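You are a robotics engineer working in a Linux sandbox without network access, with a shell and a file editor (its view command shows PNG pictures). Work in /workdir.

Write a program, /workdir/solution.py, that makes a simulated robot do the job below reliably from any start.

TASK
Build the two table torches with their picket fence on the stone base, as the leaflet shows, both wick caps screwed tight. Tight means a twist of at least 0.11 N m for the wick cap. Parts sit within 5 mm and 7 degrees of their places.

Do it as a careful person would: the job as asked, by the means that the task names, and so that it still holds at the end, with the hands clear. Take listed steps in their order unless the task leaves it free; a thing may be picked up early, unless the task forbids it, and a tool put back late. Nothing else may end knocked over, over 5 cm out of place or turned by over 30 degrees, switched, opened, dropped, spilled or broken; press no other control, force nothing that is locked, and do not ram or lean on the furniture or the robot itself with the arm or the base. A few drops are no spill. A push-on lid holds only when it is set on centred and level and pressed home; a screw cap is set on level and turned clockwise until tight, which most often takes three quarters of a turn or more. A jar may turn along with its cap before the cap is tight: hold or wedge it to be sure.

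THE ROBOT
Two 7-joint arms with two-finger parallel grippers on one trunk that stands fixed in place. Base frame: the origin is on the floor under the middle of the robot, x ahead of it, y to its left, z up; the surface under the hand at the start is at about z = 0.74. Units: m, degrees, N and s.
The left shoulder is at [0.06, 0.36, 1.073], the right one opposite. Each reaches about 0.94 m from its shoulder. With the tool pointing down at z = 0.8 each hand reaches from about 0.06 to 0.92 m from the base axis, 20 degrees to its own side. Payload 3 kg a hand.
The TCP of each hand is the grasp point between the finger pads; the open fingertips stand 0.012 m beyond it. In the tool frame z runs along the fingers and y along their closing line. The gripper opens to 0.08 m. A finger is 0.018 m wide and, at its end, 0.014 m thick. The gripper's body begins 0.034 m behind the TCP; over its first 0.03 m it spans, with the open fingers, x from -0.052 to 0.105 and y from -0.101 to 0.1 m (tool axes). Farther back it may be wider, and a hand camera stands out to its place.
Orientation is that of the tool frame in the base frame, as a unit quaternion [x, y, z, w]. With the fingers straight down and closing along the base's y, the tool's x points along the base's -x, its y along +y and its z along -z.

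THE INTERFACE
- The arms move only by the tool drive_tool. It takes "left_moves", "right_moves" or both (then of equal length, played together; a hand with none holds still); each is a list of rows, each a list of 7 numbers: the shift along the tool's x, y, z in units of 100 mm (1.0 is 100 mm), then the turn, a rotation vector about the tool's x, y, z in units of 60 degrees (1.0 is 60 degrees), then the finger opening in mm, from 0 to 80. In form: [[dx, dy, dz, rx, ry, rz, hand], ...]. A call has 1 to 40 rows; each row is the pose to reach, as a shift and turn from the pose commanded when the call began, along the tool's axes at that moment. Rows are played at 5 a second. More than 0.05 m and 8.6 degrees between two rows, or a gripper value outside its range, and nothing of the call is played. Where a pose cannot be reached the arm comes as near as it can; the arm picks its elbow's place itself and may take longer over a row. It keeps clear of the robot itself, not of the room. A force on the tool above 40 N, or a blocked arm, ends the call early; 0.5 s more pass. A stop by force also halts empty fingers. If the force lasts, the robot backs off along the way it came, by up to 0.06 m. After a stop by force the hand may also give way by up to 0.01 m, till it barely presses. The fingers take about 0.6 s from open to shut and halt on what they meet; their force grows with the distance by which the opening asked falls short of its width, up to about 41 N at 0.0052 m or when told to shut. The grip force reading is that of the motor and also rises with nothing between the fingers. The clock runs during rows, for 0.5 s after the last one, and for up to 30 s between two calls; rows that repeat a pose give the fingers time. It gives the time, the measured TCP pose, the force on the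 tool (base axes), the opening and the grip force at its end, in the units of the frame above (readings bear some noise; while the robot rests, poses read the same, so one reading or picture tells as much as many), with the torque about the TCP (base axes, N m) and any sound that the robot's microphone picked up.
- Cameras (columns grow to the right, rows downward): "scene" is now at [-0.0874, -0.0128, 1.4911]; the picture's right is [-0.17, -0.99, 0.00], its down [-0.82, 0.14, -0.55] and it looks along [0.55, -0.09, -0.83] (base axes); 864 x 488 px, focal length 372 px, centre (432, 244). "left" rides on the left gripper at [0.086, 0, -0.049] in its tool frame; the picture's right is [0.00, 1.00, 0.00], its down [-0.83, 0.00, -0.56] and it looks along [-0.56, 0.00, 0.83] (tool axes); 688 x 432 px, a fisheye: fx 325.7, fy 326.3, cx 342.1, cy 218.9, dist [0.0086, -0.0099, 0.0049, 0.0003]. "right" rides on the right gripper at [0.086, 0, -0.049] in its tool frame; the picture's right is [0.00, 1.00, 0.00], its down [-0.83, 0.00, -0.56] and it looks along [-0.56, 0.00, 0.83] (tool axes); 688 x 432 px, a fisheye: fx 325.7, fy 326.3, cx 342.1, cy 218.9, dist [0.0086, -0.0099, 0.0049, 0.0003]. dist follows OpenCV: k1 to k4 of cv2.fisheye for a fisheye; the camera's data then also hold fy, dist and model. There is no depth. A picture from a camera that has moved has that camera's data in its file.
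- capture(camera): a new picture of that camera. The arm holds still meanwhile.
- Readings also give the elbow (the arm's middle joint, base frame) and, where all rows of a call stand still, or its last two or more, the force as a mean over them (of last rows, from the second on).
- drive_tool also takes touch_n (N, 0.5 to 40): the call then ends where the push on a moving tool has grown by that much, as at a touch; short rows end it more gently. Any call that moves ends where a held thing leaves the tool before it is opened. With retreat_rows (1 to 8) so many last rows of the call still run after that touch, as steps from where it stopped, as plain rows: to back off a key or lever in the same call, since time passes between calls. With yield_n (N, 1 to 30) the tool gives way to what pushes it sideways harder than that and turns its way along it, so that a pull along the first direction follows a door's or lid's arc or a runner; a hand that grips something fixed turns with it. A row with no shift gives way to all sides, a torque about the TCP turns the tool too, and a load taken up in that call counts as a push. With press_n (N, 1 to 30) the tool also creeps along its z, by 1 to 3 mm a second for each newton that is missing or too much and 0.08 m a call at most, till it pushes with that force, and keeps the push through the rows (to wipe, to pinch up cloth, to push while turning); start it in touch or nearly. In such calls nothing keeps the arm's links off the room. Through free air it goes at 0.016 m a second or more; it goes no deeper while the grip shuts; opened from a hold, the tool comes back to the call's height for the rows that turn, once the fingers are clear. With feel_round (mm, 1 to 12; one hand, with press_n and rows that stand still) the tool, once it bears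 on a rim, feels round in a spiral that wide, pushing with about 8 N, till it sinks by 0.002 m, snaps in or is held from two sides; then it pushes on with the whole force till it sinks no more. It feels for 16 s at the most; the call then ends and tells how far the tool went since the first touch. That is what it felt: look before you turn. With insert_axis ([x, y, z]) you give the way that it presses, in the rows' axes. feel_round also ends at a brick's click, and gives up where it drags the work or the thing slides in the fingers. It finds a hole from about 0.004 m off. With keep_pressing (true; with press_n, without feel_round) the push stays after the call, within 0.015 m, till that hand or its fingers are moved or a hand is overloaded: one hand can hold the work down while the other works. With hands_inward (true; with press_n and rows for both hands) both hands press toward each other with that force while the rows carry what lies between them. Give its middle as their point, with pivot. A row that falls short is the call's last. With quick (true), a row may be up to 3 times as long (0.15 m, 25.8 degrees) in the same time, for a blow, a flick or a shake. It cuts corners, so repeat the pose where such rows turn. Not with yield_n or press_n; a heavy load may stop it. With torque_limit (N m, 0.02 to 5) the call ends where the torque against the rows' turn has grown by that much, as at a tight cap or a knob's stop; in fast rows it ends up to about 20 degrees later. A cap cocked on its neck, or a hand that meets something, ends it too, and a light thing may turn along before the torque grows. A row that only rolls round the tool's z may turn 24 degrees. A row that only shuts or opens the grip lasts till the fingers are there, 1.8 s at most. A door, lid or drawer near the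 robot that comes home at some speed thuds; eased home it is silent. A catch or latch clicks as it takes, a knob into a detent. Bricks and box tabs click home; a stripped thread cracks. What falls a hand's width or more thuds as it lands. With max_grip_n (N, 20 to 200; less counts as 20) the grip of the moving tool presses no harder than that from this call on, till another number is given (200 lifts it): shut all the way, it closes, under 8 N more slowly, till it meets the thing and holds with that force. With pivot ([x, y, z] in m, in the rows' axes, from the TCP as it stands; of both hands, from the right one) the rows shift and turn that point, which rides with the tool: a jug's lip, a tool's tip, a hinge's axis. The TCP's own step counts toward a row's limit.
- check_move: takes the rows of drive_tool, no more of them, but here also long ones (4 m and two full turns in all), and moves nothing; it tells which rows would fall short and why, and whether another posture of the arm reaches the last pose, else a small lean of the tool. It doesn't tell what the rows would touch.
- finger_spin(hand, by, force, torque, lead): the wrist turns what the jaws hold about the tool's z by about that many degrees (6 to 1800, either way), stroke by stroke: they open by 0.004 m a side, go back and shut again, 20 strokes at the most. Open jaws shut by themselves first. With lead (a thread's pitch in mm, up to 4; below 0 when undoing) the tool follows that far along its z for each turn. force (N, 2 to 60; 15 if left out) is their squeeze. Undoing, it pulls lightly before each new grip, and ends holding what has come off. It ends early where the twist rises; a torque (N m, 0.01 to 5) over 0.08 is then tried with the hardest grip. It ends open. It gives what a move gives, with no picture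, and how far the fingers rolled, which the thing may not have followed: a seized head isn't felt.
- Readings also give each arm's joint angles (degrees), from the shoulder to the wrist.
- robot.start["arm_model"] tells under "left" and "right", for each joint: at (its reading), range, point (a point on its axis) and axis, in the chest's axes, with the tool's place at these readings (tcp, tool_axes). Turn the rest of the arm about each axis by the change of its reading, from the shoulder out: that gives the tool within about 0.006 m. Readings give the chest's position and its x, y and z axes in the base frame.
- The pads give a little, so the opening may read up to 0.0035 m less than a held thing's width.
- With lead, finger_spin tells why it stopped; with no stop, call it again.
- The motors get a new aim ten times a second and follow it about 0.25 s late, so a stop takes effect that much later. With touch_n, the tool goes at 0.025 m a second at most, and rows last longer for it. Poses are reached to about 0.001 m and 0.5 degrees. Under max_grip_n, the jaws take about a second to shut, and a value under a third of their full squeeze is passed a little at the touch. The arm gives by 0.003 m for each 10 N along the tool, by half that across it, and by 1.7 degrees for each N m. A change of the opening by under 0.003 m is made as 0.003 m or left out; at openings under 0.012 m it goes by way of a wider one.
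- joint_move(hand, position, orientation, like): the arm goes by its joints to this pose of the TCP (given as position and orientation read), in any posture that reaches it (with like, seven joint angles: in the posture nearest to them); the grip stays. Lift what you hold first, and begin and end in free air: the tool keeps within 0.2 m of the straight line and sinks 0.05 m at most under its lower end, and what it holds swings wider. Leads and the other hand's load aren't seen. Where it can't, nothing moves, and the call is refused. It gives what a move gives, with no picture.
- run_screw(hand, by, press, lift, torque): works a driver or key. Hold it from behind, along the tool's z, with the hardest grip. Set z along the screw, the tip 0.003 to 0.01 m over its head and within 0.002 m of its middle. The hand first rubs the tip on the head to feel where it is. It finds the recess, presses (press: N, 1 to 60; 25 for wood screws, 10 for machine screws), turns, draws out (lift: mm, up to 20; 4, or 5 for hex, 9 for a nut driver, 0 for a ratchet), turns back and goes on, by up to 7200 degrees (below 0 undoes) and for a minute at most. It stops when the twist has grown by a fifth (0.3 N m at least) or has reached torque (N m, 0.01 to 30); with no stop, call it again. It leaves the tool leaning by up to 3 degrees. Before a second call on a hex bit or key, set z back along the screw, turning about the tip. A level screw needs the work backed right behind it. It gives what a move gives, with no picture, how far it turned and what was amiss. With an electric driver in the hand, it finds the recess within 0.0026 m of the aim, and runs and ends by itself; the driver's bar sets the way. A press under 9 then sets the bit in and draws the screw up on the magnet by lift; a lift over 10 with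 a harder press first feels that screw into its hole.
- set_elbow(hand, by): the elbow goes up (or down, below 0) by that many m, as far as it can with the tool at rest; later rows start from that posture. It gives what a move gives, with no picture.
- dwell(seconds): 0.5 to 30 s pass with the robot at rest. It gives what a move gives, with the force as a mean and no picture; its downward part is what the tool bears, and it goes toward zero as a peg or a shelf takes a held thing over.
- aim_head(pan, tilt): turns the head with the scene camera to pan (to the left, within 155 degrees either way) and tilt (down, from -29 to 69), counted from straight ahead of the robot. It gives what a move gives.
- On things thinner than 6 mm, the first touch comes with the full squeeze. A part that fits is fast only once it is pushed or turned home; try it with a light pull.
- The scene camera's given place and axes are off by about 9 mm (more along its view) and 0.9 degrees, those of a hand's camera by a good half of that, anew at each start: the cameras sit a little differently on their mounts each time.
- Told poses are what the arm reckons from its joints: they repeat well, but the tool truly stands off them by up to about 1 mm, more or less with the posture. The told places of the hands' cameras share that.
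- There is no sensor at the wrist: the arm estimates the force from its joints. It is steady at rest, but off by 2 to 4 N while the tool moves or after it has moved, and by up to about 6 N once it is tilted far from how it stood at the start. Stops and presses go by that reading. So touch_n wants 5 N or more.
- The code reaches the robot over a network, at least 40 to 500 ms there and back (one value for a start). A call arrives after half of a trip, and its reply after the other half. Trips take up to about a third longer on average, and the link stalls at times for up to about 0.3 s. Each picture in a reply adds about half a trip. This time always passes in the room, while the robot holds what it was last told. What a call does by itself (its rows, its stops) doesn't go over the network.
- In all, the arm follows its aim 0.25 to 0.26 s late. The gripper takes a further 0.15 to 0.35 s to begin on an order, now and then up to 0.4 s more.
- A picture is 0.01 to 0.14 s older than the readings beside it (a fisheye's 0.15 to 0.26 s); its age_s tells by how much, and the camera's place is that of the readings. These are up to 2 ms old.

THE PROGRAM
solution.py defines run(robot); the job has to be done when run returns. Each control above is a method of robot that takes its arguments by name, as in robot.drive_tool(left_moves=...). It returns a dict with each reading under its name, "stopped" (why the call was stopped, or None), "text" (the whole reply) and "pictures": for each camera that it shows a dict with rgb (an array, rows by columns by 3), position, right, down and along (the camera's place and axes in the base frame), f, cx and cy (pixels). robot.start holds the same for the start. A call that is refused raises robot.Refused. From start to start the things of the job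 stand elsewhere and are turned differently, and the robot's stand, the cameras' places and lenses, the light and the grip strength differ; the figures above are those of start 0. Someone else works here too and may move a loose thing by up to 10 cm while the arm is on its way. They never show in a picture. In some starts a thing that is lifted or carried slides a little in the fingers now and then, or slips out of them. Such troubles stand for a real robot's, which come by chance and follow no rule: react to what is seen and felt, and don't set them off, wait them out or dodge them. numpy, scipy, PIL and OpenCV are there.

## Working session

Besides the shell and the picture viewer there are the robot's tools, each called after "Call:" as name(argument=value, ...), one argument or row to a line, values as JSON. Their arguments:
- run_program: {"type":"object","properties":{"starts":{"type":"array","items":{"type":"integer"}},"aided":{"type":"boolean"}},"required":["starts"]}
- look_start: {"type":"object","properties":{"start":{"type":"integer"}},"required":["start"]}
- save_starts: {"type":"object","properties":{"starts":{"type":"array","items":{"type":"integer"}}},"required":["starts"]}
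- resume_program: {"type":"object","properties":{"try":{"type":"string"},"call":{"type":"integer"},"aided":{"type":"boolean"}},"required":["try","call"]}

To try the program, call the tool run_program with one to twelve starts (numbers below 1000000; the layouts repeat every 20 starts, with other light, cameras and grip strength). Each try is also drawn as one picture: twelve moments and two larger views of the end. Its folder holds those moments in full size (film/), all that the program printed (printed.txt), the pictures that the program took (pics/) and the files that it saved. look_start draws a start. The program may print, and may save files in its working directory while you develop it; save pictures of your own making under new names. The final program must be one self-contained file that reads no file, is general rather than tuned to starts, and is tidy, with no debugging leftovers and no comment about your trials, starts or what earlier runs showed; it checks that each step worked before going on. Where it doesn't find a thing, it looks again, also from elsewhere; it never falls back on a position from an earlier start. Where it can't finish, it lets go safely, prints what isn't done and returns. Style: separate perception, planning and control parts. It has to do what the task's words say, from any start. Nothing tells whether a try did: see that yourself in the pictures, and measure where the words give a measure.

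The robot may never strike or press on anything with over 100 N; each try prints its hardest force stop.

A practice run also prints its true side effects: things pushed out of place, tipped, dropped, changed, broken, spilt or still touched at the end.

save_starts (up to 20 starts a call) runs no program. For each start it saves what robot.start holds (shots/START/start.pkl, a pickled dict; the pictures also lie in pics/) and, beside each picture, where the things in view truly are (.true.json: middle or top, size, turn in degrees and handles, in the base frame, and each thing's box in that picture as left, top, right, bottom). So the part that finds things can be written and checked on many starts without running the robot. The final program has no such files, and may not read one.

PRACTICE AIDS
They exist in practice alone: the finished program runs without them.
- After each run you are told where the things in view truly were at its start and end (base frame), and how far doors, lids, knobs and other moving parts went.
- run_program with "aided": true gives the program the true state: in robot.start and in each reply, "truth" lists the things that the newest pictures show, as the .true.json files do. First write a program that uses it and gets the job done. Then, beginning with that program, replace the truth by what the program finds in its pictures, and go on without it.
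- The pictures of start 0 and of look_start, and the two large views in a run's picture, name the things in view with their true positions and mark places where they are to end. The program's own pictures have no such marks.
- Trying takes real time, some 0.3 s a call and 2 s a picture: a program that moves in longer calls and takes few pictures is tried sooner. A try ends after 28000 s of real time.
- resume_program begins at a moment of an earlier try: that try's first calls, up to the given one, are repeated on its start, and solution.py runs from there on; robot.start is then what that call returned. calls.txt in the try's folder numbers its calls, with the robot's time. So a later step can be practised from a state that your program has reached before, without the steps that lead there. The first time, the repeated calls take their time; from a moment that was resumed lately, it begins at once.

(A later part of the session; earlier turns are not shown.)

```bash
cd /workdir && cat src/65_plan.py
```

```text
SIDES = {"left": 1, "right": -1}
TRAVEL_Z = 1.055
TIGHTEST_GAP, ARM_DOUBT = 0.003, 0.005
# The hand's pitches for a standing part, for a fallen one, and for one that is on the stone or upside down.
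PITCHES = (0, 12, -12, 24, -24)
MORE_PITCHES = (*PITCHES, -36, -45)
ALL_PITCHES = (*MORE_PITCHES, 36, 45, -57, -69, -81)
# A hand that lies nearly level comes no closer to the table with its TCP.
LEVEL_HAND_Z = TABLE + 0.029
AROUND = range(0, 360, 15)
MOST_TRIES, HOPELESS = 120, 20
# How high a part may be carried to an open spot, and how far before the torches it passes once it is raised.
SKIMS, FRONT = (0.045, 0.075), 0.07
# How far before its seat the fence is raised.
FENCE_FRONTS = (0.11, 0.13)
# How far a part is pushed where no hand gets round it, and how far the hand goes before it touches.
SHOVE, SHOVE_PLAY, SHOVE_FORCE = 0.06, 0.012, 6
SHUT, SHOVE_PITCHES = 0.001, (0, 24, -24, 48, -45)
# A fallen fence is rolled over the lower edge of its plate by the fingertips on the upper one. On its face and on
# its back: those two edges, and a lean from which it falls onto its foot.
ON_FACE = (FACE_X, 0, 0), (BACK_X, 0, PLATE_TOP), 22
ON_BACK = (BACK_X, 0, 0), (FACE_X, 0, 0), 42
# The fingertips go a little deeper than the upper edge, so that the lower one does not slide. From it to the TCP:
ROLL_PRESS, ROLL_FORCE, ROLL_TCP = 0.0025, 22, (0.004, 0, 0.0125)
# The holding hand takes the canister by its fingertips just over the basket, and slopes up a little,
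# so that the fingers on the cap pass over its fingers and in front of its body.
HOLD_Z, HOLD_PITCH, HOLD_SHORT, HOLD_WAY = TABLE + 0.225, 94, 0.007, 0.065
SCREW_Z, STROKE = TABLE + 0.2495, 180
# Bearings at which a level hand can take a canister, each with a posture of the arm near it.
FROM_SIDE, FROM_FRONT = (20, 10, -10, 135, 100, 85, -150), (60, 42, -30, 95, -143, 43, -185)
HOLDS = ((90, FROM_SIDE), (75, FROM_SIDE), (12, FROM_FRONT), (4, FROM_FRONT))
# Where the left hand looks from: x and y from the stone, z, yaw and pitch. The right hand mirrors it.
STATIONS = ((0, 0.35, 1.08, 0, -20), (-0.03, 0.35, 1.06, -70, 0), (-0.03, 0.10, 0.99, -80, 0),
            (-0.07, 0.04, 0.97, 0, 0), (-0.03, 0.04, 1.03, 55, 0))
MORE_STATIONS = ((-0.03, 0.30, 1.06, 35, 0), (-0.06, 0.20, 1.06, 0, 10), (0, 0.20, 1.08, -110, 0),
                 (0, 0.12, 1.08, 0, -20))


def park_stance(hand, stone):
    return Stance(np.array([min(stone[0] + 0.02, 0.55), stone[1] + 0.35 * SIDES[hand], 1.08]))


def survey_stances(hand, middle, stations, lowest):
    side = SIDES[hand]
    return [Stance(np.array([np.clip(middle[0] + x, 0.42, 0.66), middle[1] + side * y, max(z, lowest)]),
                   side * yaw, pitch) for x, y, z, yaw, pitch in stations]


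def gap_cost(gap):
    return np.inf if gap < TIGHTEST_GAP else 4 * max(0.0, 1 - gap / 0.025) ** 2


def facing(hand, place, yaw, pitch):
    """A stance, with its yaw counted within the turn that the hand's wrist can make."""
    middle = -55 * SIDES[hand]
    return Stance(place, middle + wrapped(yaw - middle), pitch)


@dataclass(eq=False)
class Grasp:
    """A hand round a thing. Its yaw differs from the thing's heading by side, and by skew till the fingers shut."""
    hand: str
    thing: Thing
    stance: Stance
    opening: float
    side: float
    skew: float
    tightness: float
    approach: "Way" = None


@dataclass
class Way:
    """A way through the air, with the joints at its end."""
    cost: float
    joints: np.ndarray = None
    stances: list = None


@dataclass
class Transfer:
    """How a hand takes a thing to where it is the goal."""
    grasp: Grasp
    goal: Thing
    release: Stance
    carry: list
    cost: float


@dataclass
class Push:
    """How shut fingers push a part: from a grasp, through shifts that count from there. The last one frees them."""
    grasp: Grasp
    shifts: list
    force: float


@dataclass
class Screwing:
    """How one hand holds a canister, lying level, while the other turns its cap from above."""
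    holder: str
    postures: list
    high: Stance
    ready: Stance
    hold: Stance
    turner: str
    grip: Stance


class Planner:
    """Chooses hands, grips and ways, by playing them through on the arms' kinematics."""

    def __init__(self, arms, world):
        self.world = world
        self.kinematics = {hand: arm.kinematics for hand, arm in arms.items()}
        self.park = {hand: arm.park for hand, arm in arms.items()}
        self.parked = {hand: arm.parked for hand, arm in arms.items()}

    def obstacles(self, hand, things):
        other = opposite(hand)
        gripper = [np.r_[self.park[other].place + (0, y, 0.07), 0.05] for y in (-0.06, 0, 0.06)]
        balls = [self.world.room, self.kinematics[other].body(self.parked[other])[1], gripper]
        return Obstacles(np.concatenate(balls + [thing.balls() for thing in things]), self.world.sides)

    def play(self, hand, joints, stances, obstacles, boxes):
        """The cost of going through the stances, and the joints at their end."""
        postures = self.kinematics[hand].follow(joints, route(stances))
        return (np.inf, None) if postures is None else (self.cost(hand, postures, obstacles, boxes), postures[-1])

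    def cost(self, hand, postures, obstacles, boxes):
        kinematics, gap = self.kinematics[hand], np.inf
        for joints in postures:
            tool, balls = kinematics.body(joints)
            gap = min(gap, obstacles.from_arm(balls) - ARM_DOUBT, obstacles.from_hand(tool, boxes))
        return gap_cost(gap) + max(0.0, 1 - kinematics.room(np.array(postures))[:, 6].min() / JOINT_MARGIN)

    def fly(self, hand, joints, start, ends, obstacles, boxes):
        """The better way from a stance to those in ends: straight, or round by the robot's side."""
        nearest = min(start.place[0], ends[0].place[0], self.world.stone.place[0] - 0.05)
        detour = [replace(stance, place=np.r_[nearest, stance.place[1:]]) for stance in (start, ends[0])]
        best = Way(np.inf)
        for extra, via in ((0.0, []), (0.2, detour)):
            if best.cost > extra:
                cost, reached = self.play(hand, joints, [start, *via, *ends], obstacles, boxes)
                best = min(best, Way(cost + extra, reached, [*via, ends[0]]), key=lambda way: way.cost)
        return best

    def tightness(self, hand, stance, obstacles, boxes):
        """The cost of having the hand in a stance."""
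        if not self.kinematics[hand].reaches(stance.at(TRAVEL_Z).frame):
            return np.inf
        return gap_cost(min(obstacles.from_hand(stance.raised(rise).frame, boxes) for rise in (0, 0.02)))

    def grasps(self, thing, others, count=None):
        """The ways for a hand to be round the thing, at so many of its grips. A fallen one may be taken askew."""
        found, itself = [], Obstacles(thing.balls(), self.world.sides)
        high = self.world.on_stone(thing) or lean_of(thing.frame) > UPSIDE_DOWN
        pitches = ALL_PITCHES if high else MORE_PITCHES if thing.fallen else PITCHES
        offsets = AROUND if thing.kind.round else (90, 270)
        for hand in SIDES:
            obstacles = self.obstacles(hand, others)
            for place, offset, pitch in product(thing.grips()[:count], offsets, pitches):
                stance = facing(hand, place, thing.heading + offset, pitch)
                opening = round(thing.span(stance.frame) + 0.014, 3) if thing.fallen else thing.kind.opening
                tightness = self.tightness(hand, stance, obstacles, hand_boxes(opening)) if opening <= 0.08 else np.inf
                if tightness < np.inf and itself.from_hand(stance.frame, hand_boxes()) > TIGHTEST_GAP:
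                    side = 180 * (90 < offset <= 270) if thing.fallen else offset
                    found.append(Grasp(hand, thing, stance, opening, side, abs(wrapped(offset - side)), tightness))
        return sorted(found, key=lambda grasp: grasp.tightness)

    def approach(self, grasp, obstacles):
        if grasp.approach is None:
            hand, stance, hover = grasp.hand, grasp.stance, grasp.stance.hover()
            dip = [hover.at(TRAVEL_Z), hover, stance.raised(0.015), stance, *stance.way_out(TRAVEL_Z)]
            boxes = hand_boxes(grasp.opening)
            grasp.approach = self.fly(hand, self.parked[hand], self.park[hand], dip, obstacles, boxes)
        return grasp.approach

    def pairs(self, grasps, goal, obstacles):
        """Each grasp with each release that suits it, and with the least cost and the awkwardness of the pair.

        The hand pitches on the way by as much as a fallen thing is to be tipped up.
        """
        @cache
        def releases(hand, place, yaws, pitch):
            stances = [facing(hand, np.array(place), yaw, pitch) for yaw in yaws]
            return [(self.tightness(hand, stance, obstacles[hand], hand_boxes()), stance) for stance in stances]

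        for grasp in grasps:
            hand, thing, first = grasp.hand, grasp.thing, grasp.stance
            tip = thing.fallen * round(lean_of(thing.frame) - lean_of(goal.frame), 1)
            if tip and grasp.skew > 15:
                continue
            x, y, z = apply(goal.frame @ np.linalg.inv(thing.frame), first.place)
            yaws = AROUND if thing.kind.round and (tip or not thing.fallen) else (goal.heading + grasp.side,)
            for tightness, last in releases(hand, (x, y, max(z, LEVEL_HAND_Z * (abs(tip) > 45))), yaws,
                                            first.pitch + (tip if grasp.side else -tip)):
                awkward = ((abs(first.pitch) + abs(last.pitch) - abs(tip) + grasp.skew) / 40
                           + (abs(first.yaw) + abs(last.yaw) + abs(last.yaw - first.yaw) / 2) / 400
                           + length(thing.place - self.park[hand].place))
                yield grasp.tightness + tightness + awkward, awkward, grasp, last

    def transfer(self, grasps, goal, others):
        """The best way to take a thing to the goal by one of the grasps and past the other things, or None."""
        best, bound, tries = None, np.inf, Counter()
        obstacles = {hand: self.obstacles(hand, others) for hand in SIDES}
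        for least, cost, grasp, release in sorted(self.pairs(grasps, goal, obstacles), key=lambda pair: pair[0]):
            if least >= bound - 0.1 or tries.total() >= MOST_TRIES:
                break
            hand = grasp.hand
            if tries[release] > 1 or (cost := cost + self.approach(grasp, obstacles[hand]).cost) >= bound:
                continue
            tries[release] += 1
            carry = self.fly(hand, grasp.approach.joints, grasp.approach.stances[-1], self.dip(release),
                             obstacles[hand], hand_boxes())
            if (cost := cost + carry.cost) >= bound:
                continue
            retreat = self.fly(hand, carry.joints, carry.stances[-1], [self.park[hand]],
                               obstacles[hand], hand_boxes(grasp.opening))
            if (cost := cost + retreat.cost) < bound:
                best, bound = Transfer(grasp, goal, release, carry.stances, cost), cost
        return best

    def clearings(self, thing, others):
        """The spots near a part that lie more in the open and farther from the table's edge, the best one first."""
        spots = np.r_[[thing.middle[:2]], self.world.table[::23]]
        ways = length(spots - spots[0])
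        gaps, inland = self.world.leeway(spots, others)
        merit = np.minimum(gaps, 0.1) + np.sqrt(np.minimum(inland, 0.2)) - ways / 4
        better = (merit > merit[0] + 0.015) & (ways < 0.18) & (spots[:, 0] < self.world.middle[0] + 0.01)
        return spots[better][np.argsort(-merit[better])]

    def skims(self, plan, lows, others):
        """Low ways from over a part to a spot for raising it. The fence is brought square before the stone."""
        thing, end = plan.grasp.thing, plan.carry[-1]
        if thing.kind.round:
            return ([low, low.shifted(np.r_[spot - thing.middle[:2], 0])]
                    for spot, low in product(self.clearings(thing, others), lows))
        return ([low, end.shifted((-front, 0, 0)).at(low.place[2])] for low, front in product(lows, FENCE_FRONTS))

    def careful_carry(self, plan, joints, others):
        """The plan's carry at the least height at which the hand and its load pass freely.

        A part is not raised near the table's edge, and keeps on the near side of the torches.
        """
        def through(way):
            """The joints at the end of a way that begins over the part, or None if it is not free."""
            lift = start.way_out(way[0].place[2])
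            postures = self.kinematics[hand].follow(joints, route([start, *lift, *way[1:]]))
            if postures and self.cost(hand, postures[-len(route(way)) - 1:], obstacles, boxes) < 0.3:
                return postures[-1]
            return None

        hand, thing, start, end = plan.grasp.hand, plan.grasp.thing, plan.grasp.stance, plan.carry[-1]
        obstacles, corners = self.obstacles(hand, others), thing.shape.corners
        load = thing.gripped(start.frame) @ placed((corners.max(axis=0) + corners.min(axis=0)) / 2)
        boxes = [*hand_boxes(thing.kind.width), (load, np.ptp(corners, axis=0) / 2)]
        over, lows, highs = [start.hover().at(start.place[2] + rise) for rise in SKIMS], [[]], [plan.carry]
        if self.world.on_stone(plan.goal):
            lows[:0] = islice((skim for skim in self.skims(plan, over, others) if through(skim) is not None), 1)
            if BASKET in dict(self.world.built.keys()):
                highs.insert(0, [end.shifted((-FRONT, 0, 0)), end])
            elif thing.kind is FENCE:
                highs.insert(0, [end])
        heights = [*np.arange(max(start.place[2], plan.release.place[2]) + 0.025, TRAVEL_Z, 0.015), TRAVEL_Z]
        for skim, high, height in product(lows, highs, heights):
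            way = [*skim, *(stance.at(height) for stance in ((skim or over)[-1], *high))]
            if (reached := through(way)) is not None:
                descent = [way[-1], *self.dip(plan.release)[1:]]
                if self.play(hand, reached, descent, obstacles, hand_boxes())[0] < plan.cost:
                    return way
        return plan.carry

    def to_seat(self, thing, y, others):
        """The best way for a part straight to its seat, or None."""
        if thing.fallen and thing.kind.most_tip:
            return None
        grasps = [grasp for grasp in self.grasps(thing, others, 1) if not (grasp.stance.steep and thing.kind.most_tip)]
        return self.transfer(grasps, Thing(thing.kind, self.world.seat(thing.kind, y)), others)

    def foresee(self, thing, y, others):
        """The cost of a part's way to its seat once the earlier parts are built in."""
        earlier = SEATS[:SEATS.index((thing.kind, y))]
        loose = [other for other in others if other.kind not in dict(earlier)]
        plan = self.to_seat(thing, y, loose + [Thing(kind, self.world.seat(kind, at)) for kind, at in earlier])
        return plan.cost if plan else HOPELESS

    def will_fit(self, thing, y, others):
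        return self.foresee(thing, y, others) < (5 if thing.fallen else 3.5)

    def choose(self, things, y):
        """The best way for one of two like parts to a seat, with an eye to the way left for the other; or None."""
        def both(plan):
            later = [(other, at) for other, at in product(things, TORCHES.values())
                     if other is not plan.grasp.thing and at < y]
            return plan.cost + sum(self.foresee(other, at, self.world.others(other)) for other, at in later)

        plans = [self.to_seat(thing, y, self.world.others(thing)) for thing in things]
        return min(filter(None, plans), key=both, default=None)

    def way_home(self, hand, joints, start):
        """How a hand gets from a stance to its park: the stances to fly by, or else the postures to swing through."""
        obstacles, boxes = self.obstacles(hand, self.world.others()), hand_boxes(0.08)
        way = self.fly(hand, joints, start, [self.park[hand]], obstacles, boxes)
        swing = np.linspace(joints, self.parked[hand], 25)
        if way.cost > 0.5 and way.cost > 0.5 + self.cost(hand, swing, obstacles, boxes):
            return [], swing[8::8]
        return (way.stances or [])[:-1], []

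    def spots(self, thing, others):
        """Free spots on the table: the best on the thing's side of the stone, then those on the other."""
        table = self.world.table[::23]
        elsewhere = thing.fallen | (length(table - thing.place[:2]) > 0.05)
        table = table[elsewhere & (np.abs(table - self.world.middle)[:, 1] < 0.42)]
        gaps, inland = self.world.leeway(table, others)
        merit = np.minimum(gaps, 0.12) + 0.3 * np.minimum(self.world.apart(table, [self.world.stone]), 0.14)
        merit += 0.3 * np.minimum(inland, 0.15) - 0.1 * length(table - thing.place[:2])
        same_side = (table[:, 1] > self.world.middle[1]) == (thing.place[1] > self.world.middle[1])
        for own in [True] * 7 + [False] * 4:
            spot = table[np.where(same_side == own, merit, -np.inf).argmax()]
            merit[length(table - spot) < 0.06] = -np.inf
            yield spot

    def is_free(self, thing, others):
        balls = thing.balls()
        room = self.world.room[self.world.room[:, 2] < TABLE + 0.1]
        return min(self.world.apart(balls, others).min(), cdist(balls[::5, :2], room[:, :2]).min(initial=1)) > 0.02

    def stand(self, thing, grasps, spot, turn, others):
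        """The ways to stand the thing at a spot; a cane stands on either end."""
        lean = lean_of(thing.frame)
        if thing.fallen and not thing.kind.most_tip:
            return []
        tips = (lean, lean - 180) if thing.kind is CANE and lean > 60 else (min(lean, thing.kind.most_tip),)
        return list(filter(None, (self.transfer(grasps, thing.set_on(spot, turn, tip), others) for tip in tips)))

    def ready(self, thing, y, others):
        """A way to stand a part on a spot from which it can be taken to its seat, or None.

        Failing that, a fallen part is laid on such a spot, turned so that the next grip can set it upright.
        """
        grasps, good, plans = self.grasps(thing, others), [], []
        obstacles = {hand: self.obstacles(hand, others) for hand in SIDES}
        if not any(self.approach(grasp, obstacles[grasp.hand]).cost < np.inf for grasp in grasps):
            return None
        for spot, turn in product(self.spots(thing, others), [0] if thing.kind.round else range(0, 360, 90)):
            there = thing.set_on(spot, turn).upright()
            if len(plans) < 3 and self.is_free(there, others) and self.will_fit(there, y, others):
                good.append(spot)
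                plans += self.stand(thing, grasps, spot, turn, others)
        if plans:
            return min(plans, key=lambda plan: plan.cost)
        for spot, turn in product(good if thing.fallen else (), range(0, 360, 45)):
            there = thing.set_on(spot, turn)
            if self.is_free(there, others) and (plan := self.transfer(grasps, there, others)):
                if self.will_fit(there, y, others) or self.stand(there, self.grasps(there, others), spot, 0, others):
                    return plan
        return None

    def shifts(self, thing, others):
        """The shifts that bring a part into more open space and meet nothing on the way, the best one first."""
        balls = np.concatenate([self.world.room, *(other.balls() for other in others)])
        low, table = KDTree(balls[balls[:, 2] < TABLE + 0.08, :2]), KDTree(self.world.table)
        everything, outline = KDTree(balls[:, :2]), thing.balls()[:, :2]

        def gap(points, shift):
            return points.query(outline + shift[:2])[0].min()

        def merit(shift):
            return min(gap(everything, shift), 0.08) - table.query((thing.middle + shift)[:2])[0] - 0.5 * shift[0]

        shifts = [apply(placed((0, 0, 0), thing.heading + turn), (SHOVE, 0, 0)) for turn in range(0, 360, 45)]
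        least = min(gap(low, np.zeros(3)), 0.01) - 0.002
        free = [shift for shift in shifts if all(gap(low, share * shift) > least for share in (0.25, 0.5, 0.75, 1))]
        return sorted((shift for shift in free if merit(shift) > merit(np.zeros(3))), key=merit, reverse=True)

    def behind(self, thing, shift):
        """The grasps in which shut fingers stand just behind a part that they are to push by this shift."""
        itself = Obstacles(thing.balls(), self.world.sides)
        middle = np.r_[thing.middle[:2], max(TABLE + LOWEST_GRIP, thing.fallen * itself.tops[0] - LOWEST_GRIP)]
        places = middle - np.outer(np.arange(0.03, 0.12, 0.01), shift / length(shift))
        for hand, yaw, pitch in product(SIDES, AROUND[::2], SHOVE_PITCHES):
            for stance in (facing(hand, place, yaw, pitch) for place in places):
                if itself.from_hand(stance.frame, hand_boxes(SHUT)) > 0.004:
                    yield Grasp(hand, thing, stance, SHUT, 0, 0, abs(pitch) / 40 + abs(stance.yaw) / 400)
                    break

    def push(self, grasps, shifts, force, others):
        """The best way to push from one of the grasps through the shifts, or None."""
        boxes, around = hand_boxes(SHUT), {hand: self.obstacles(hand, others) for hand in SIDES}
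        ways = {grasp: [grasp.stance, *map(grasp.stance.shifted, shifts)] for grasp in grasps}
        for grasp, way in ways.items():
            grasp.tightness += sum(self.tightness(grasp.hand, stance, around[grasp.hand], boxes) for stance in way)
        for grasp in sorted((grasp for grasp in ways if grasp.tightness < np.inf), key=lambda grasp: grasp.tightness):
            if self.approach(grasp, self.obstacles(grasp.hand, [*others, grasp.thing])).cost < np.inf:
                way = [grasp.approach.stances[-1], grasp.stance.hover(), *ways[grasp]]
                if self.play(grasp.hand, grasp.approach.joints, way, around[grasp.hand], boxes)[0] < np.inf:
                    return Push(grasp, shifts, force)
        return None

    def shove(self, thing, others):
        """A way to push a part that is loose on the table into more open space, or None."""
        if self.world.on_stone(thing) or thing.kind is CANE and not thing.fallen:
            return None
        shifts = (shift * (1 + SHOVE_PLAY / SHOVE) for shift in self.shifts(thing, others))
        pushes = (self.push(self.behind(thing, shift), [shift, 0 * shift], SHOVE_FORCE, others) for shift in shifts)
        return next(filter(None, pushes), None)

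    def roll_over(self, thing, others):
        """A way to roll a fallen fence back onto its foot, or None."""
        if thing.kind is not FENCE or not thing.fallen:
            return None
        lower, upper, end = ON_FACE if thing.frame[2, 0] > 0 else ON_BACK
        hinge = placed(apply(thing.frame, lower), thing.heading)
        if min(self.world.leeway(apply(hinge, [(0.025, 0, 0)])[:, :2], others)) < 0.015:
            return None
        spoke = apply(np.linalg.inv(hinge) @ thing.frame, upper)
        spoke *= 1 - ROLL_PRESS / length(spoke)
        turns = np.linspace(0, max(lean_of(thing.frame) - end, 15), 8)
        arc = apply(hinge, [apply(tipped(-turn), spoke) + ROLL_TCP for turn in turns])
        start = arc[0] + 0.008 * UP
        grasps = [Grasp(hand, thing, facing(hand, start, thing.heading + side, 0), SHUT, side, 0, side / 180)
                  for hand, side in product(SIDES, (0, 180))]
        return self.push(grasps, [*arc, arc[-1] + 0.02 * UP] - start, ROLL_FORCE, others)

    @staticmethod
    def dip(stance):
        above = stance.at(TRAVEL_Z)
        return [above, stance.raised(0.03), stance, above]

    def screwing(self, place, others):
        """The best way to hold the canister at this place and turn its cap, or None."""
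        best, least, body = None, np.inf, hand_boxes()
        for holder, (bearing, like) in product(SIDES, HOLDS):
            turner, yaw = opposite(holder), -SIDES[holder] * bearing
            kinematics, obstacles = self.kinematics[holder], self.obstacles(holder, others)
            ahead = placed((0, 0, 0), yaw)[:3, 0]
            hold, ready = (Stance(np.r_[place[:2], HOLD_Z] - short * ahead, yaw, HOLD_PITCH)
                           for short in (HOLD_SHORT, HOLD_SHORT + HOLD_WAY))
            high = ready.raised(0.16)
            postures = kinematics.follow(np.array(like, float), glide(kinematics.forward(like)[0], high.frame))
            if postures is None:
                continue
            swing = np.linspace(self.parked[holder], postures[-1], 25)
            grip = Stance(np.r_[place[:2], SCREW_Z], -SIDES[turner] * 30)
            stroke = replace(grip, yaw=grip.yaw - SIDES[turner] * STROKE)
            cost = (abs(bearing - 90) / 30 + self.cost(holder, swing, obstacles, body)
                    + self.play(holder, swing[-1], [high, ready, hold], obstacles, body)[0]
                    + self.play(turner, self.parked[turner], [self.park[turner], grip.raised(0.045), grip, stroke],
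                                self.obstacles(turner, others), body)[0])
            if cost < least:
                best, least = Screwing(holder, list(swing[::8]), high, ready, hold, turner, grip), cost
        return best


def opposite(hand):
    return "left" if hand == "right" else "right"
```

```bash
cd /workdir && tail -130 runs/038_start1004/calls.txt | cut -c1-130
```

```text
225 536.9 s capture
226 540.3 s drive_tool
227 540.6 s capture
228 543.2 s drive_tool
229 543.5 s capture
230 547.0 s drive_tool
231 547.3 s capture
232 550.1 s drive_tool
233 550.5 s capture
234 553.4 s drive_tool
235 554.7 s joint_move
236 556.5 s drive_tool
237 556.9 s capture
238 560.1 s drive_tool
239 560.5 s capture
240 563.1 s drive_tool
241 563.4 s capture
242 566.8 s drive_tool
243 567.2 s capture
244 570.1 s drive_tool
245 570.4 s capture
246 573.3 s drive_tool
247 574.6 s joint_move
248 588.9 s drive_tool
249 589.2 s capture
250 592.6 s drive_tool
251 592.9 s capture
252 595.6 s drive_tool
253 595.9 s capture
254 599.4 s drive_tool
255 599.8 s capture
256 602.6 s drive_tool
257 602.9 s capture
258 605.7 s drive_tool
259 607.0 s joint_move
260 608.8 s drive_tool
261 609.1 s capture
262 612.4 s drive_tool
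263 612.7 s capture
264 615.3 s drive_tool
265 615.7 s capture
266 619.1 s drive_tool
267 619.5 s capture
268 622.3 s drive_tool
269 622.6 s capture
270 625.5 s drive_tool
271 626.8 s joint_move
272 641.2 s drive_tool
273 641.6 s capture
274 644.8 s drive_tool
275 645.1 s capture
276 647.7 s drive_tool
277 648.0 s capture
278 651.4 s drive_tool
279 651.7 s capture
280 654.5 s drive_tool
281 654.9 s capture
282 657.8 s drive_tool
283 659.2 s joint_move
284 661.1 s drive_tool
285 661.4 s capture
286 664.7 s drive_tool
287 665.1 s capture
288 667.7 s drive_tool
289 668.0 s capture
290 671.5 s drive_tool
291 671.8 s capture
292 674.7 s drive_tool
293 675.0 s capture
294 677.9 s drive_tool
295 679.2 s joint_move
296 695.4 s drive_tool
297 695.7 s capture
298 698.9 s drive_tool
299 699.2 s capture
300 701.9 s drive_tool
301 702.2 s capture
302 705.6 s drive_tool
303 705.9 s capture
304 708.8 s drive_tool
305 709.2 s capture
306 712.1 s drive_tool
307 713.4 s joint_move
308 715.3 s drive_tool
309 715.7 s capture
310 718.9 s drive_tool
311 719.2 s capture
312 721.9 s drive_tool
313 722.2 s capture
314 725.6 s drive_tool
315 726.0 s capture
316 728.8 s drive_tool
317 729.1 s capture
318 731.9 s drive_tool
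319 733.2 s joint_move
320 749.2 s drive_tool
321 749.5 s capture
322 752.8 s drive_tool
323 753.1 s capture
324 755.8 s drive_tool
325 756.1 s capture
326 759.5 s drive_tool
327 759.9 s capture
328 762.7 s drive_tool
329 763.0 s capture
330 765.8 s drive_tool
331 767.1 s joint_move
332 769.0 s drive_tool
333 769.3 s capture
334 772.5 s drive_tool
335 772.9 s capture
336 775.5 s drive_tool
337 775.9 s capture
338 779.3 s drive_tool
339 779.7 s capture
340 782.5 s drive_tool
341 782.8 s capture
342 785.6 s drive_tool
343 787.0 s joint_move
344 802.5 s drive_tool
345 803.0 s capture
346 808.2 s drive_tool
347 808.6 s capture
348 810.4 s drive_tool
349 812.8 s drive_tool
350 815.5 s drive_tool
351 817.3 s drive_tool
352 819.4 s drive_tool
353 823.8 s drive_tool
354 825.4 s joint_move
```

```bash
cd /workdir/dev && ls maps | head -40 | tr '\n' ' ' && cat fake.py | head -150 && cat t_shove.py | head -50 && sed -n 1,110p ../src/60_body.py
```

```text
0.npy 1.npy 10.npy 11.npy 12.npy 13.npy 14.npy 15.npy 16.npy 17.npy 18.npy 19.npy 2.npy 3.npy 4.npy 5.npy 6.npy 7.npy 8.npy 9.npy # fake.py pdrop layouts... : the whole job on a kinematic stand-in with perfect sight (smoke test)
import sys; P=float(sys.argv[1]); sys.argv[1]=str(int(P*100))
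from t_reach import *
import lib; lib.ATTEMPTS=6
class Fake:
    class Refused(Exception): pass
    def __init__(s,i,path=None):
        s.start=start(i); s.w,_=synth(i); r=real_room(i) if path is None else np.load(path).astype(float); s.room=s.w.room if r is None else r; s.things=[s.w.stone]+s.w.loose
        s.K={h:Kinematics(s.start,h) for h in SIDES}; s.q={h:np.array(s.start[h+'_joint angles'],float) for h in SIDES}; s.width=dict(left=.08,right=.08); s.held={}; s.n=0; s.spins=0; s.fuse=None; s.worst=1
    def tool(s,h): return s.K[h].forward(s.q[h])[0]
    def read(s,stopped=None,text=''):
        s.n+=1; r=dict(stopped=stopped,text=text)
        for h in SIDES: F=s.tool(h); r.update({h+'_position':F[:3,3],h+'_orientation':Rotation.from_matrix(F[:3,:3]).as_quat().tolist(),h+'_joint angles':s.q[h].tolist(),h+'_width':s.width[h]})
        return r
    def capture(s,camera): return dict(pictures={camera:s.start['pictures'][camera]})
    def aim_head(s,**k): pass
    def set_elbow(s,**k): print('   set_elbow'); return s.read()
    def joint_move(s,hand,position,orientation,like):
        if 'withdraw' in [f.name for f in __import__('traceback').extract_stack()[-4:-3]]: print('   swing home')
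        s.q[hand]=np.array(like); return s.read()
    def finger_spin(s,hand,**k): s.spins+=1; s.width[hand]=.04; return s.read(text='twist at the wrist rose'*(s.spins%3==0))
    def settle(s,th):
        if th.lowest>.002 and not any(length(th.place-s.w.seat(th.kind,y)[:3,3])<.006 for y in PARTS[th.kind].values()) and not (th.kind is CANE and th.lowest<.008):
            if not 60<lean_of(th.frame)<170: th.frame=th.upright().frame
        elif th.kind is CANE and lean_of(th.frame)>170: th.frame=th.upright().frame
    def drop(s,h):
        th,_=s.held.pop(h); k=th.kind; lean=0 if not k.lies or rng.random()<.4 else rng.choice(k.lies); c=s.w.stone.place; O=[o for o in s.things if o is not th]
        for n in range(999):
            t=Thing(k,tipped(lean)).set_on(th.middle[:2]+rng.normal(size=2)*(.03+n*.0005),rng.uniform(-180,180) if k.round else yaw_of(th.frame)); t.frame[2,3]+=STONE_TOP*s.w.on_stone(t); B=t.balls()
            if (not s.w.on_stone(t) or np.abs((t.middle-c)[:2]/[.05,.115]).max()<1) and min(o.shape.distance(apply(np.linalg.inv(o.frame),B[:,:3]+[0,0,.001])).min() for o in O)>0 and cdist(B[:,:2],s.room[s.room[:,2]<.8,:2]).min()>.003 and t.middle[0]>c[0]-.18: break
        th.frame=t.frame; print('   DROP',k.name,'l%d'%lean,(th.middle-c)*100)
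    def drive_tool(s,left_moves=None,right_moves=None,touch_n=None,max_grip_n=None):
        h='left' if left_moves else 'right'; rows=np.array(left_moves or right_moves); F0=last=s.tool(h); assert len(rows)<=40 and (rows[:,6]>=0).all() and (rows[:,6]<=80).all()
        for r in rows:
            F=F0@nudge(np.r_[r[:3]/10,r[3:6]*np.pi/3]); d=np.linalg.inv(last)@F; last=F
            assert length(d[:3,3])<.05 and Rotation.from_matrix(d[:3,:3]).magnitude()<np.radians(8.6)
            q=s.K[h].follow(s.q[h],[F])
            if q is None: print('   IK FAIL',h,(F[:3,3]-s.w.stone.place)*100,s.q[h]); continue
            s.q[h]=q[0]; T=s.tool(h); o=r[6]/1000
            if s.job.planner and s.job.world.room is not None:
                ob=Obstacles(np.concatenate([np.c_[s.room[:,:3],s.room[:,3]]]+[t.balls() for t in s.things if t is not s.held.get(h,[0])[0] and length(t.middle-T[:3,3])<.35]),s.w.sides)
                g=min(ob.from_hand(T,hand_boxes()),ob.from_arm(s.K[h].body(q[0])[1]))
                if g<=0.0005 and s.worst>0.0005: print('   HIT',h,'%.0f'%(g*1000),(T[:3,3]-s.w.stone.place)*100,'pitch %.0f'%Stance.of(T,0).pitch,[f.name for f in __import__('traceback').extract_stack()[-7:-2]])
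                s.worst=g
            if abs(o-SHUT)<1e-6 and h not in s.held:
                mv=(F@np.linalg.inv(d))[:3,3]; mv=(F[:3,3]-mv)*[1,1,0]
                for t in s.things[1:]:
                    if t.kind is FENCE and t.fallen and 'roll_over' in str(getattr(s,'pl','')) and length(t.middle-T[:3,3])<.09:
                        heel=placed(apply(t.frame,(FACE_X,0,0))*[1,1,0]+[0,0,TABLE],t.heading)
                        if apply(np.linalg.inv(heel),T[:3,3])[0]>.012: t.frame=heel@placed((-FACE_X,0,0))
                        continue
                    n=0
                    while length(mv)>1e-4 and n<8 and Obstacles(t.balls(),s.w.sides).from_hand(T,hand_boxes(SHUT)[4:8])<=0: t.frame=placed(mv/length(mv)*.001)@t.frame; n+=1
            if h in s.held:
                th,g=s.held[h]; th.frame=T@g
                if o>s.width[h]: del s.held[h]; s.settle(th)
            if h not in s.held:
                near=[t for t in s.things[1:] if length(t.grips()-T[:3,3]).min(initial=1)<.012 and o<t.kind.width]
                s.width[h]=near[0].kind.width if near else o
                if near and s.job.screwing and near[0].kind is CAP and T[2,3]>GAUGE_Z-.003: s.width[h]=o
                elif near and not s.job.screwing: s.held[h]=near[0],near[0].gripped(T); s.fuse=rng.integers(8,35) if rng.random()<P else None
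            elif s.fuse is not None:
                s.fuse-=1
                if s.fuse<0: s.fuse=None; s.drop(h); s.width[h]=o; return s.read('the held thing left the tool')
        return s.read()
def rate(w,th,views,slacks):
    t=min((t for t in R.things if t.kind is th.kind),key=lambda t:length(t.middle-th.middle))
    if length(t.middle-th.middle)>.02 or t in [h[0] for h in R.held.values()]: return 0
    w.shift(th,t.frame.copy()); return .9
def spot(w,v): w.stone=w.stone or Thing(STONE,R.w.stone.frame.copy()); return True
def parts(w,v): w.loose=[Thing(t.kind,t.frame.copy()) for t in R.things[1:] if all(b.kind is not t.kind or length(b.middle-t.middle)>.02 for b in w.built.values())]
def room(w,*a): w.room,w.table,w.sides,w.edge=R.room,R.w.table,R.w.sides,R.w.edge
def held(l,v): l.grip=R.held[l.arm.hand][1]; return True
World.rate,World.spot_stone,World.find_parts,World.map_room,World.calibrate,Load.measure=rate,spot,parts,room,lambda *a:np.zeros(6),held
_t=Job.tighten
def tighten(j,y):
    j.screwing=True
    try: _t(j,y)
    finally: j.screwing=False
Job.tighten=tighten; Job.screwing=False

_p=Job.pick; TELE=float(os.environ.get('TELE',0))
def pick(j,plan):
    th=min((t for t in R.things if t.kind is plan.grasp.thing.kind),key=lambda t:length(t.middle-plan.grasp.thing.middle)); c=R.w.stone.place
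    if plan.goal.lowest<.005: print('   ready',th.kind.name,(th.middle-c)[:2]*100,'l%.0f ->'%lean_of(th.frame),(plan.goal.middle-c)[:2]*100,'l%.0f cost %.1f'%(lean_of(plan.goal.frame),plan.cost))
    elif plan.cost>5: print('   dear',th.kind.name,(th.middle-c)[:2]*100,'cost %.1f'%plan.cost)
    if th.kind is not CANE and th.lowest<.002 and rng.random()<TELE:
        for n in range(200):
            a=rng.uniform(0,7); t=Thing(th.kind,placed([*(rng.uniform(.05,.1)*np.array([np.cos(a),np.sin(a)])),0])@th.frame); B=t.balls()
            if R.w.apart(B,[o for o in R.things if o is not th]).min()>.02 and cdist(B[:,:2],R.room[R.room[:,2]<.8,:2]).min()>.02 and B[:,0].min()>c[0]-.19 and abs(t.middle[1]-c[1])<.48: th.frame=t.frame; print('   TELE',th.kind.name,(th.middle-c)[:2]*100); break
    return _p(j,plan)
Job.pick=pick
if os.environ.get('WAY'):
    _cc=Planner.careful_carry
    def cc(p,plan,*a):
        t0=time.process_time(); W=_cc(p,plan,*a); print('   way',plan.grasp.thing.kind.name,' '.join('%.0f,%.0f,%.0f'%tuple((q.place-p.world.stone.place)*100) for q in W),'%.1fs'%(time.process_time()-t0)); return W
    Planner.careful_carry=cc
BLOCK=float(os.environ.get('BLOCK',0)); _g=Planner.grasps
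_sh=Job.push
def shove(j,pl,th):
    t=min((t for t in R.things if t.kind is th.kind),key=lambda t:length(t.middle-th.middle)); a=t.middle.copy(); t0=time.time(); R.pl=pl; r=_sh(j,pl,th)
    if r or pl.__name__=='shove': print('   PUSH',pl.__name__,th.kind.name,r,(a-R.w.stone.place)[:2]*100,(t.middle-a)[:2]*100,'%.0fs'%(time.time()-t0))
    R.block.discard(t) if r else 0; return r
Job.push=shove
def grasps(p,th,*a): return [] if any(length(t.middle-th.middle)<.002 for t in R.block) else _g(p,th,*a)
Planner.grasps=grasps; _dr=Fake.drop
def drop(s,h):
    th=s.held[h][0]; _dr(s,h)
    if rng.random()<BLOCK and not s.w.on_stone(th): s.block.add(th)
Fake.drop=drop
for a in sys.argv[2:]:
    path=None; rng=np.random.default_rng(__import__('zlib').crc32((a+os.environ.get('SEED','')).encode()))
    if 'start' in a: i=int(a.split('start')[1])%20; path=sorted(glob.glob('/workdir/runs/'+a+'/room*.npy'),key=lambda p:int(p.split('room')[1][:-4]))[0]
    else: i=int(a)
    R=Fake(i,path); R.block=set(); R.job=Job(R); t0=time.time(); print('layout',a); left=R.job.work(); print('  ->',left[:1] or 'DONE',R.n,'calls %.0fs'%(time.time()-t0),flush=True)
# t_shove.py part files : pushes on the collected cases without a grasp
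import sys; A=sys.argv[1:]; sys.argv=['x','1']
from t_reach import *
KN={k.name:k for k in (STONE,*PARTS)}; mk=lambda L:[Thing(KN[n],f) for n,f in L]
C=[c for f in A[1:] for c in pickle.load(open(f,'rb')) if c[6]!='N' and c[6]!='P'][int(A[0])::2]; N=collections.Counter()
for i,k,F,built,loose,y,tag in C:
    w,pl=synth(i); c=w.stone.place; w.room=real_room(i); th=Thing(KN[k],F); built=[w.stone]+mk(built)[1:]; O=built+mk(loose); t0=time.time()
    if w.on_stone(th): continue
    s='%d %.2f %s h%.0f %s'%(i,c[0],k,th.heading,(th.middle-c)[:2]*100); res='left'
    for n in range(3):
        p=pl.shove(th,O)
        if not p: res='none(%d)'%len(pl.shifts(th,O)); break
        g,sh=p; s+=' | %s y%d p%d %s'%(g.hand[0],g.stance.yaw,g.stance.pitch,sh[:2]*100)
        th=th.set_on(th.middle+sh/1.2,rng.normal()*15)
        if ok(pl,th,built): res='OK'; break
    N[res[:4]]+=1; print(s,res,'%.0fs'%(time.time()-t0),flush=True)
print(N)
# ======================================================================== planning

DOWN = np.diag([-1.0, 1.0, -1.0])
STEP, TURN = 0.047, 8.2
JOINT_MARGIN, JOINT_STEP = 8, 4
ELBOW_RADIUS = 0.12


@dataclass(frozen=True, eq=False)
class Stance:
    """A pose of the tool. The camera looks toward yaw, and pitch tips the fingers that way."""
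    place: np.ndarray
    yaw: float = 0.0
    pitch: float = 0.0

    @cached_property
    def frame(self):
        frame = placed(self.place, self.yaw)
        frame[:3, :3] = frame[:3, :3] @ Rotation.from_euler("y", -self.pitch, degrees=True).as_matrix() @ DOWN
        return frame

    @staticmethod
    def of(frame, near):
        """The stance of a tool's frame, with its yaw counted to lie near the given one."""
        yaw = near + wrapped(np.degrees(np.arctan2(-frame[0, 1], frame[1, 1])) - near)
        ahead, _, up = placed((0, 0, 0), -yaw)[:3, :3] @ frame[:3, 2]
        return Stance(frame[:3, 3].copy(), yaw, np.degrees(np.arctan2(ahead, -up)))

    @property
    def steep(self):
        return abs(self.pitch) > 30

    def at(self, height):
        return replace(self, place=np.r_[self.place[:2], height])

    def raised(self, rise):
        return self.at(self.place[2] + rise)

    def shifted(self, shift):
        return replace(self, place=self.place + shift)

    def hover(self):
        """Where the hand looks at a thing before it comes round it in this stance."""
        back = self.shifted(-0.06 * (abs(self.pitch) > 20) * self.frame[:3, 2])
        return back.at(max(self.place[2] + 0.085, TABLE + 0.12))

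    def way_out(self, height):
        """The stances through which a thing that is taken in this one is lifted to a height."""
        free = self.raised(0.02 if self.steep else 0.04)
        backward = [free, self.hover().at(free.place[2] + 0.005)] if abs(self.pitch) > 20 else []
        return [*backward, self.hover().at(height)]


def glide(start, end, step=STEP, turn=TURN):
    """Frames on the straight way from one frame to another, without the first."""
    shift = end[:3, 3] - start[:3, 3]
    twist = Rotation.from_matrix(start[:3, :3].T @ end[:3, :3]).as_rotvec()
    count = int(np.ceil(max(length(shift) / step, np.degrees(length(twist)) / turn, 1e-6)))
    shares = np.arange(1, count + 1)[:, None] / count
    frames = np.tile(start, (count, 1, 1))
    frames[:, :3, 3] += shares * shift
    frames[:, :3, :3] = start[:3, :3] @ Rotation.from_rotvec(shares * twist).as_matrix()
    return list(frames)


def route(stances, start=None, step=STEP):
    """Frames on the way through the stances, turning the way their yaws count."""
    frames = [stances[0].frame if start is None else start]
    for a, b in zip(stances, stances[1:]):
        legs = max(1, int(np.ceil(abs(b.yaw - a.yaw) / 90)))
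        for share in np.arange(1, legs + 1) / legs:
            mix = [x + share * (y - x) for x, y in ((a.place, b.place), (a.yaw, b.yaw), (a.pitch, b.pitch))]
            frames += glide(frames[-1], Stance(*mix).frame, step)
    return frames[1:]


@cache
def hand_boxes(opening=None):
    """The hand as boxes in the tool's frame, each a frame and half sizes; with an opening, the fingers too."""
    spans = [((-0.033, 0.033), (-0.102, 0.102), (-0.130, -0.034)),
             ((-0.052, 0.000), (-0.018, 0.018), (-0.105, -0.034)),
             ((-0.046, 0.046), (-0.085, 0.085), (-0.160, -0.100)),
             ((0.000, 0.110), (-0.023, 0.023), (-0.115, -0.063))]
    for side in (-1, 1) if opening else ():
        inner = side * (opening / 2 + 0.002)
        spans += [((-0.009, 0.009), (inner, inner + side * 0.016), (-0.012, 0.0135)),
                  ((-0.011, 0.011), (inner, inner + side * 0.028), (-0.036, -0.012))]
    camera = nudge(np.array([0.0925, 0, -0.0585, 0, np.radians(-34), 0]))
    return [(placed(np.mean(span, axis=1)), np.ptp(span, axis=1) / 2) for span in spans] + [
        (camera, np.array([0.022, 0.022, 0.012]))]


class Kinematics:
    """One arm's joints, and how they follow the tool: by the least change at each step."""

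    def __init__(self, start, hand):
        model = start["arm_model"][hand]
        chest, origin = np.array(start["chest axes"]).T, np.array(start["chest position"])
        self.rest, self.range = np.array(model["at"]), np.array(model["range"])
        self.points = np.array(model["point"]) @ chest.T + origin
        self.axes = np.array(model["axis"]) @ chest.T
        self.axes /= length(self.axes)[:, None]
        self.crosses = np.cross(np.eye(3), self.axes[:, None])
        self.tool = placed(chest @ model["tcp"] + origin)
        self.tool[:3, :3] = Rotation.from_matrix(chest @ np.array(model["tool_axes"]).T).as_matrix()

    def forward(self, joints):
        """The tool's frame, and a point and the axis of each joint."""
        angles = np.radians(joints - self.rest)[:, None, None]
        turns = np.eye(3) + np.sin(angles) * self.crosses + (1 - np.cos(angles)) * self.crosses @ self.crosses
```

```bash
cd /workdir/dev && cat t_reach.py | head -40; cat lib.py | head; grep -n "def leeway" -A14 ../src/50_world.py; grep -n "def map_room" -A50 ../src/50_world.py; ls ../runs/*/room*.npy | awk -F/ '{print $3}' | sort -u | tr '\n' ' '
```

```text
# t_reach.py seed layouts : share of dropped parts for which no grasp can be approached
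from t_plan import *
import lib, collections
rng=np.random.default_rng(int(sys.argv[1])); np.set_printoptions(precision=0)
def real_room(i):
    if os.path.exists('/workdir/dev/maps/%d.npy'%i): return np.load('/workdir/dev/maps/%d.npy'%i)
    for r in sorted(glob.glob('/workdir/runs/02[0-9]*'),reverse=True):
        R=sorted(glob.glob(r+'/room*.npy'),key=lambda p:int(p.split('room')[1][:-4]))
        if int(r.split('start')[1])%20==i and R: return np.load(R[0]).astype(float)
def dropped(w,k):
    c=w.stone.place; two=[t for t in w.loose if t.kind is k]; rng.shuffle(two); old=two[0]; order=list(PARTS); j=order.index(k); second=rng.random()<.5
    y=-HOLE_Y if second else HOLE_Y
    built=[w.stone]+[Thing(q,w.seat(q,a)) for q in order[:j] for a in PARTS[q].values()]+[Thing(k,w.seat(k,HOLE_Y))]*second
    loose=[t for t in w.loose if order.index(t.kind)>j]+[two[1]]*(not second)
    u=np.clip(rng.uniform(-.6,1.2),0,1); lean=0 if rng.random()<.5 else rng.choice(k.lies)
    for n in range(300):
        at=old.place[:2]+u*(w.seat(k,y)[:2,3]-old.place[:2])+rng.normal(size=2)*((.045 if lean else .02)+n*.0005)
        th=Thing(k,tipped(lean)).set_on(at,rng.uniform(-180,180))
        if w.on_stone(th):
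            if np.abs((th.middle-c)[:2]/[.05,.115]).max()>1: continue
            th.frame[2,3]+=STONE_TOP+.001
        B=th.balls()
        if min(o.shape.distance(apply(np.linalg.inv(o.frame),B[:,:3])).min() for o in built+loose)>.0 and cdist(B[:,:2],w.room[w.room[:,2]<.8,:2]).min()>.003 and th.middle[0]>c[0]-.18: break
    return th,built,loose,y
def ok(pl,th,others):
    ob={h:pl.obstacles(h,others) for h in SIDES}
    return any(pl.approach(g,ob[g.hand]).cost<np.inf for g in pl.grasps(th,others))
if __name__=='__main__':
  N=collections.Counter()
  for i in map(int,sys.argv[2:]):
    w,pl=synth(i); c=w.stone.place; true=w.room; room=real_room(i)
    if room is None: continue
    for k in (CANE,BASKET,BASKET,CANISTER,CANISTER,CAP,CAP)*2:
        w.room=room; th,built,loose,y=dropped(w,k); N['all']+=1
        if ok(pl,th,built): continue
        N['none']+=1; P=lib.PITCHES; lib.PITCHES=MORE_PITCHES; a=ok(pl,th,built); w.room=true; b=ok(pl,th,built); lib.PITCHES=P; N['pitch']+=a; N['true']+=b
        print(i,c[0].round(2),k.name,'l%.0f h%.0f z%.0f'%(lean_of(th.frame),th.heading,th.lowest*1000),(th.middle-c)[:2]*100,'pitch'*a,'true'*b,flush=True)
  print(N)
import glob,json,os,sys,time,pickle
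for _f in sorted(glob.glob('/workdir/src/*.py')): exec(compile(open(_f).read(),_f,'exec'))
np.set_printoptions(precision=4, suppress=True, linewidth=200)
from sheet import sheet
def pic(p):
    c=json.load(open(p[:-4]+'.json')); c['rgb']=cv2.imread(p)[:,:,::-1].copy(); return c
CAM=np.eye(4); CAM[:3,:3]=np.array([[0,1,0],[-.8276,0,-.5613],[-.5613,0,.8276]]).T; CAM[:3,3]=[.086,0,-.049]
def vload(p):
    v=View(pic(p)); v.name=p
    if 'scene' not in p: v.tool=v.told@np.linalg.inv(CAM)
221:    def leeway(self, spots, things):
222-        """How far spots on the table are from the things and the rest of the room, and from the table's edge."""
223-        gaps = np.minimum(self.apart(spots, things), KDTree(self.room[:, :2]).query(spots)[0])
224-        return gaps, KDTree(self.edge).query(spots)[0]
225-
226-    @staticmethod
227-    def apart(points, things):
228-        """How far the points are from the things, as seen from above."""
229-        return KDTree(np.concatenate([thing.balls()[:, :2] for thing in things])).query(points[:, :2])[0]
230-
231-
202:    def map_room(self, views, scenes):
203-        """Notes the table and everything over it that is not part of the job.
204-
205-        A known shape stands in for the rough hull that the views give, but for what lies low beside it.
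206-        """
207-        volume = Volume(views, self.middle + (0.04, 0), (0.3, 0.68), 0.28)
208-        clutter = volume.clutter()
209-        clutter = clutter[self.apart(clutter, self.others()) > 0.012]
210-        self.find_bystanders(volume, views)
211-        for thing in self.bystanders.values():
212-            clutter = clutter[(self.apart(clutter, [thing]) > 0.06) | (clutter[:, 2] < TABLE + 0.036)]
213-        points = np.r_[clutter, parasol_points(scenes)]
214-        self.room = np.concatenate([np.c_[points, np.full(len(points), 0.003)],
215-                                    *(thing.balls()[::3] + (0, 0, 0, 0.005) for thing in self.bystanders.values())])
216-        top = volume.table()
217-        self.table = volume.ground[binary_erosion(top, iterations=16)]
218-        self.edge = volume.ground[top & ~binary_erosion(top)]
219-        self.sides = (self.edge[:, 1].min(), self.edge[:, 1].max())
220-
221-    def leeway(self, spots, things):
222-        """How far spots on the table are from the things and the rest of the room, and from the table's edge."""
223-        gaps = np.minimum(self.apart(spots, things), KDTree(self.room[:, :2]).query(spots)[0])
224-        return gaps, KDTree(self.edge).query(spots)[0]
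225-
226-    @staticmethod
227-    def apart(points, things):
228-        """How far the points are from the things, as seen from above."""
229-        return KDTree(np.concatenate([thing.balls()[:, :2] for thing in things])).query(points[:, :2])[0]
230-
231-
015_start10 016_start10 016_start18 016_start3 017_start0 017_start10 017_start18 017_start3 017_start4 017_start5 019_start10 019_start27 019_start3 019_start4 020_start100 020_start101 020_start104 020_start105 020_start109 020_start112 020_start117 020_start118 021_start1 021_start15 021_start16 021_start2 021_start8 022_start200 022_start203 022_start204 022_start207 022_start209 022_start210 022_start215 022_start218 023_start301 023_start306 023_start312 023_start313 023_start317 024_start400 024_start402 024_start405 024_start406 024_start408 024_start409 024_start411 024_start414 024_start416 024_start417 024_start418 024_start419 025_start400 025_start402 025_start405 025_start406 025_start408 025_start409 025_start411 025_start414 025_start416 025_start417 026_start500 026_start502 026_start505 026_start506 026_start508 026_start510 026_start511 026_start514 026_start516 026_start517 026_start518 026_start519 027_start514 028_start600 028_start601 028_start603 028_start604 028_start607 028_start609 028_start612 028_start613 028_start614 028_start615 028_start618 028_start619 029_start700 029_start702 029_start704 029_start705 029_start706 029_start708 029_start710 029_start711 029_start716 029_start717 029_start718 029_start719 035_start2002 035_start2003 036_start2002 036_start2018 037_start902 
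```

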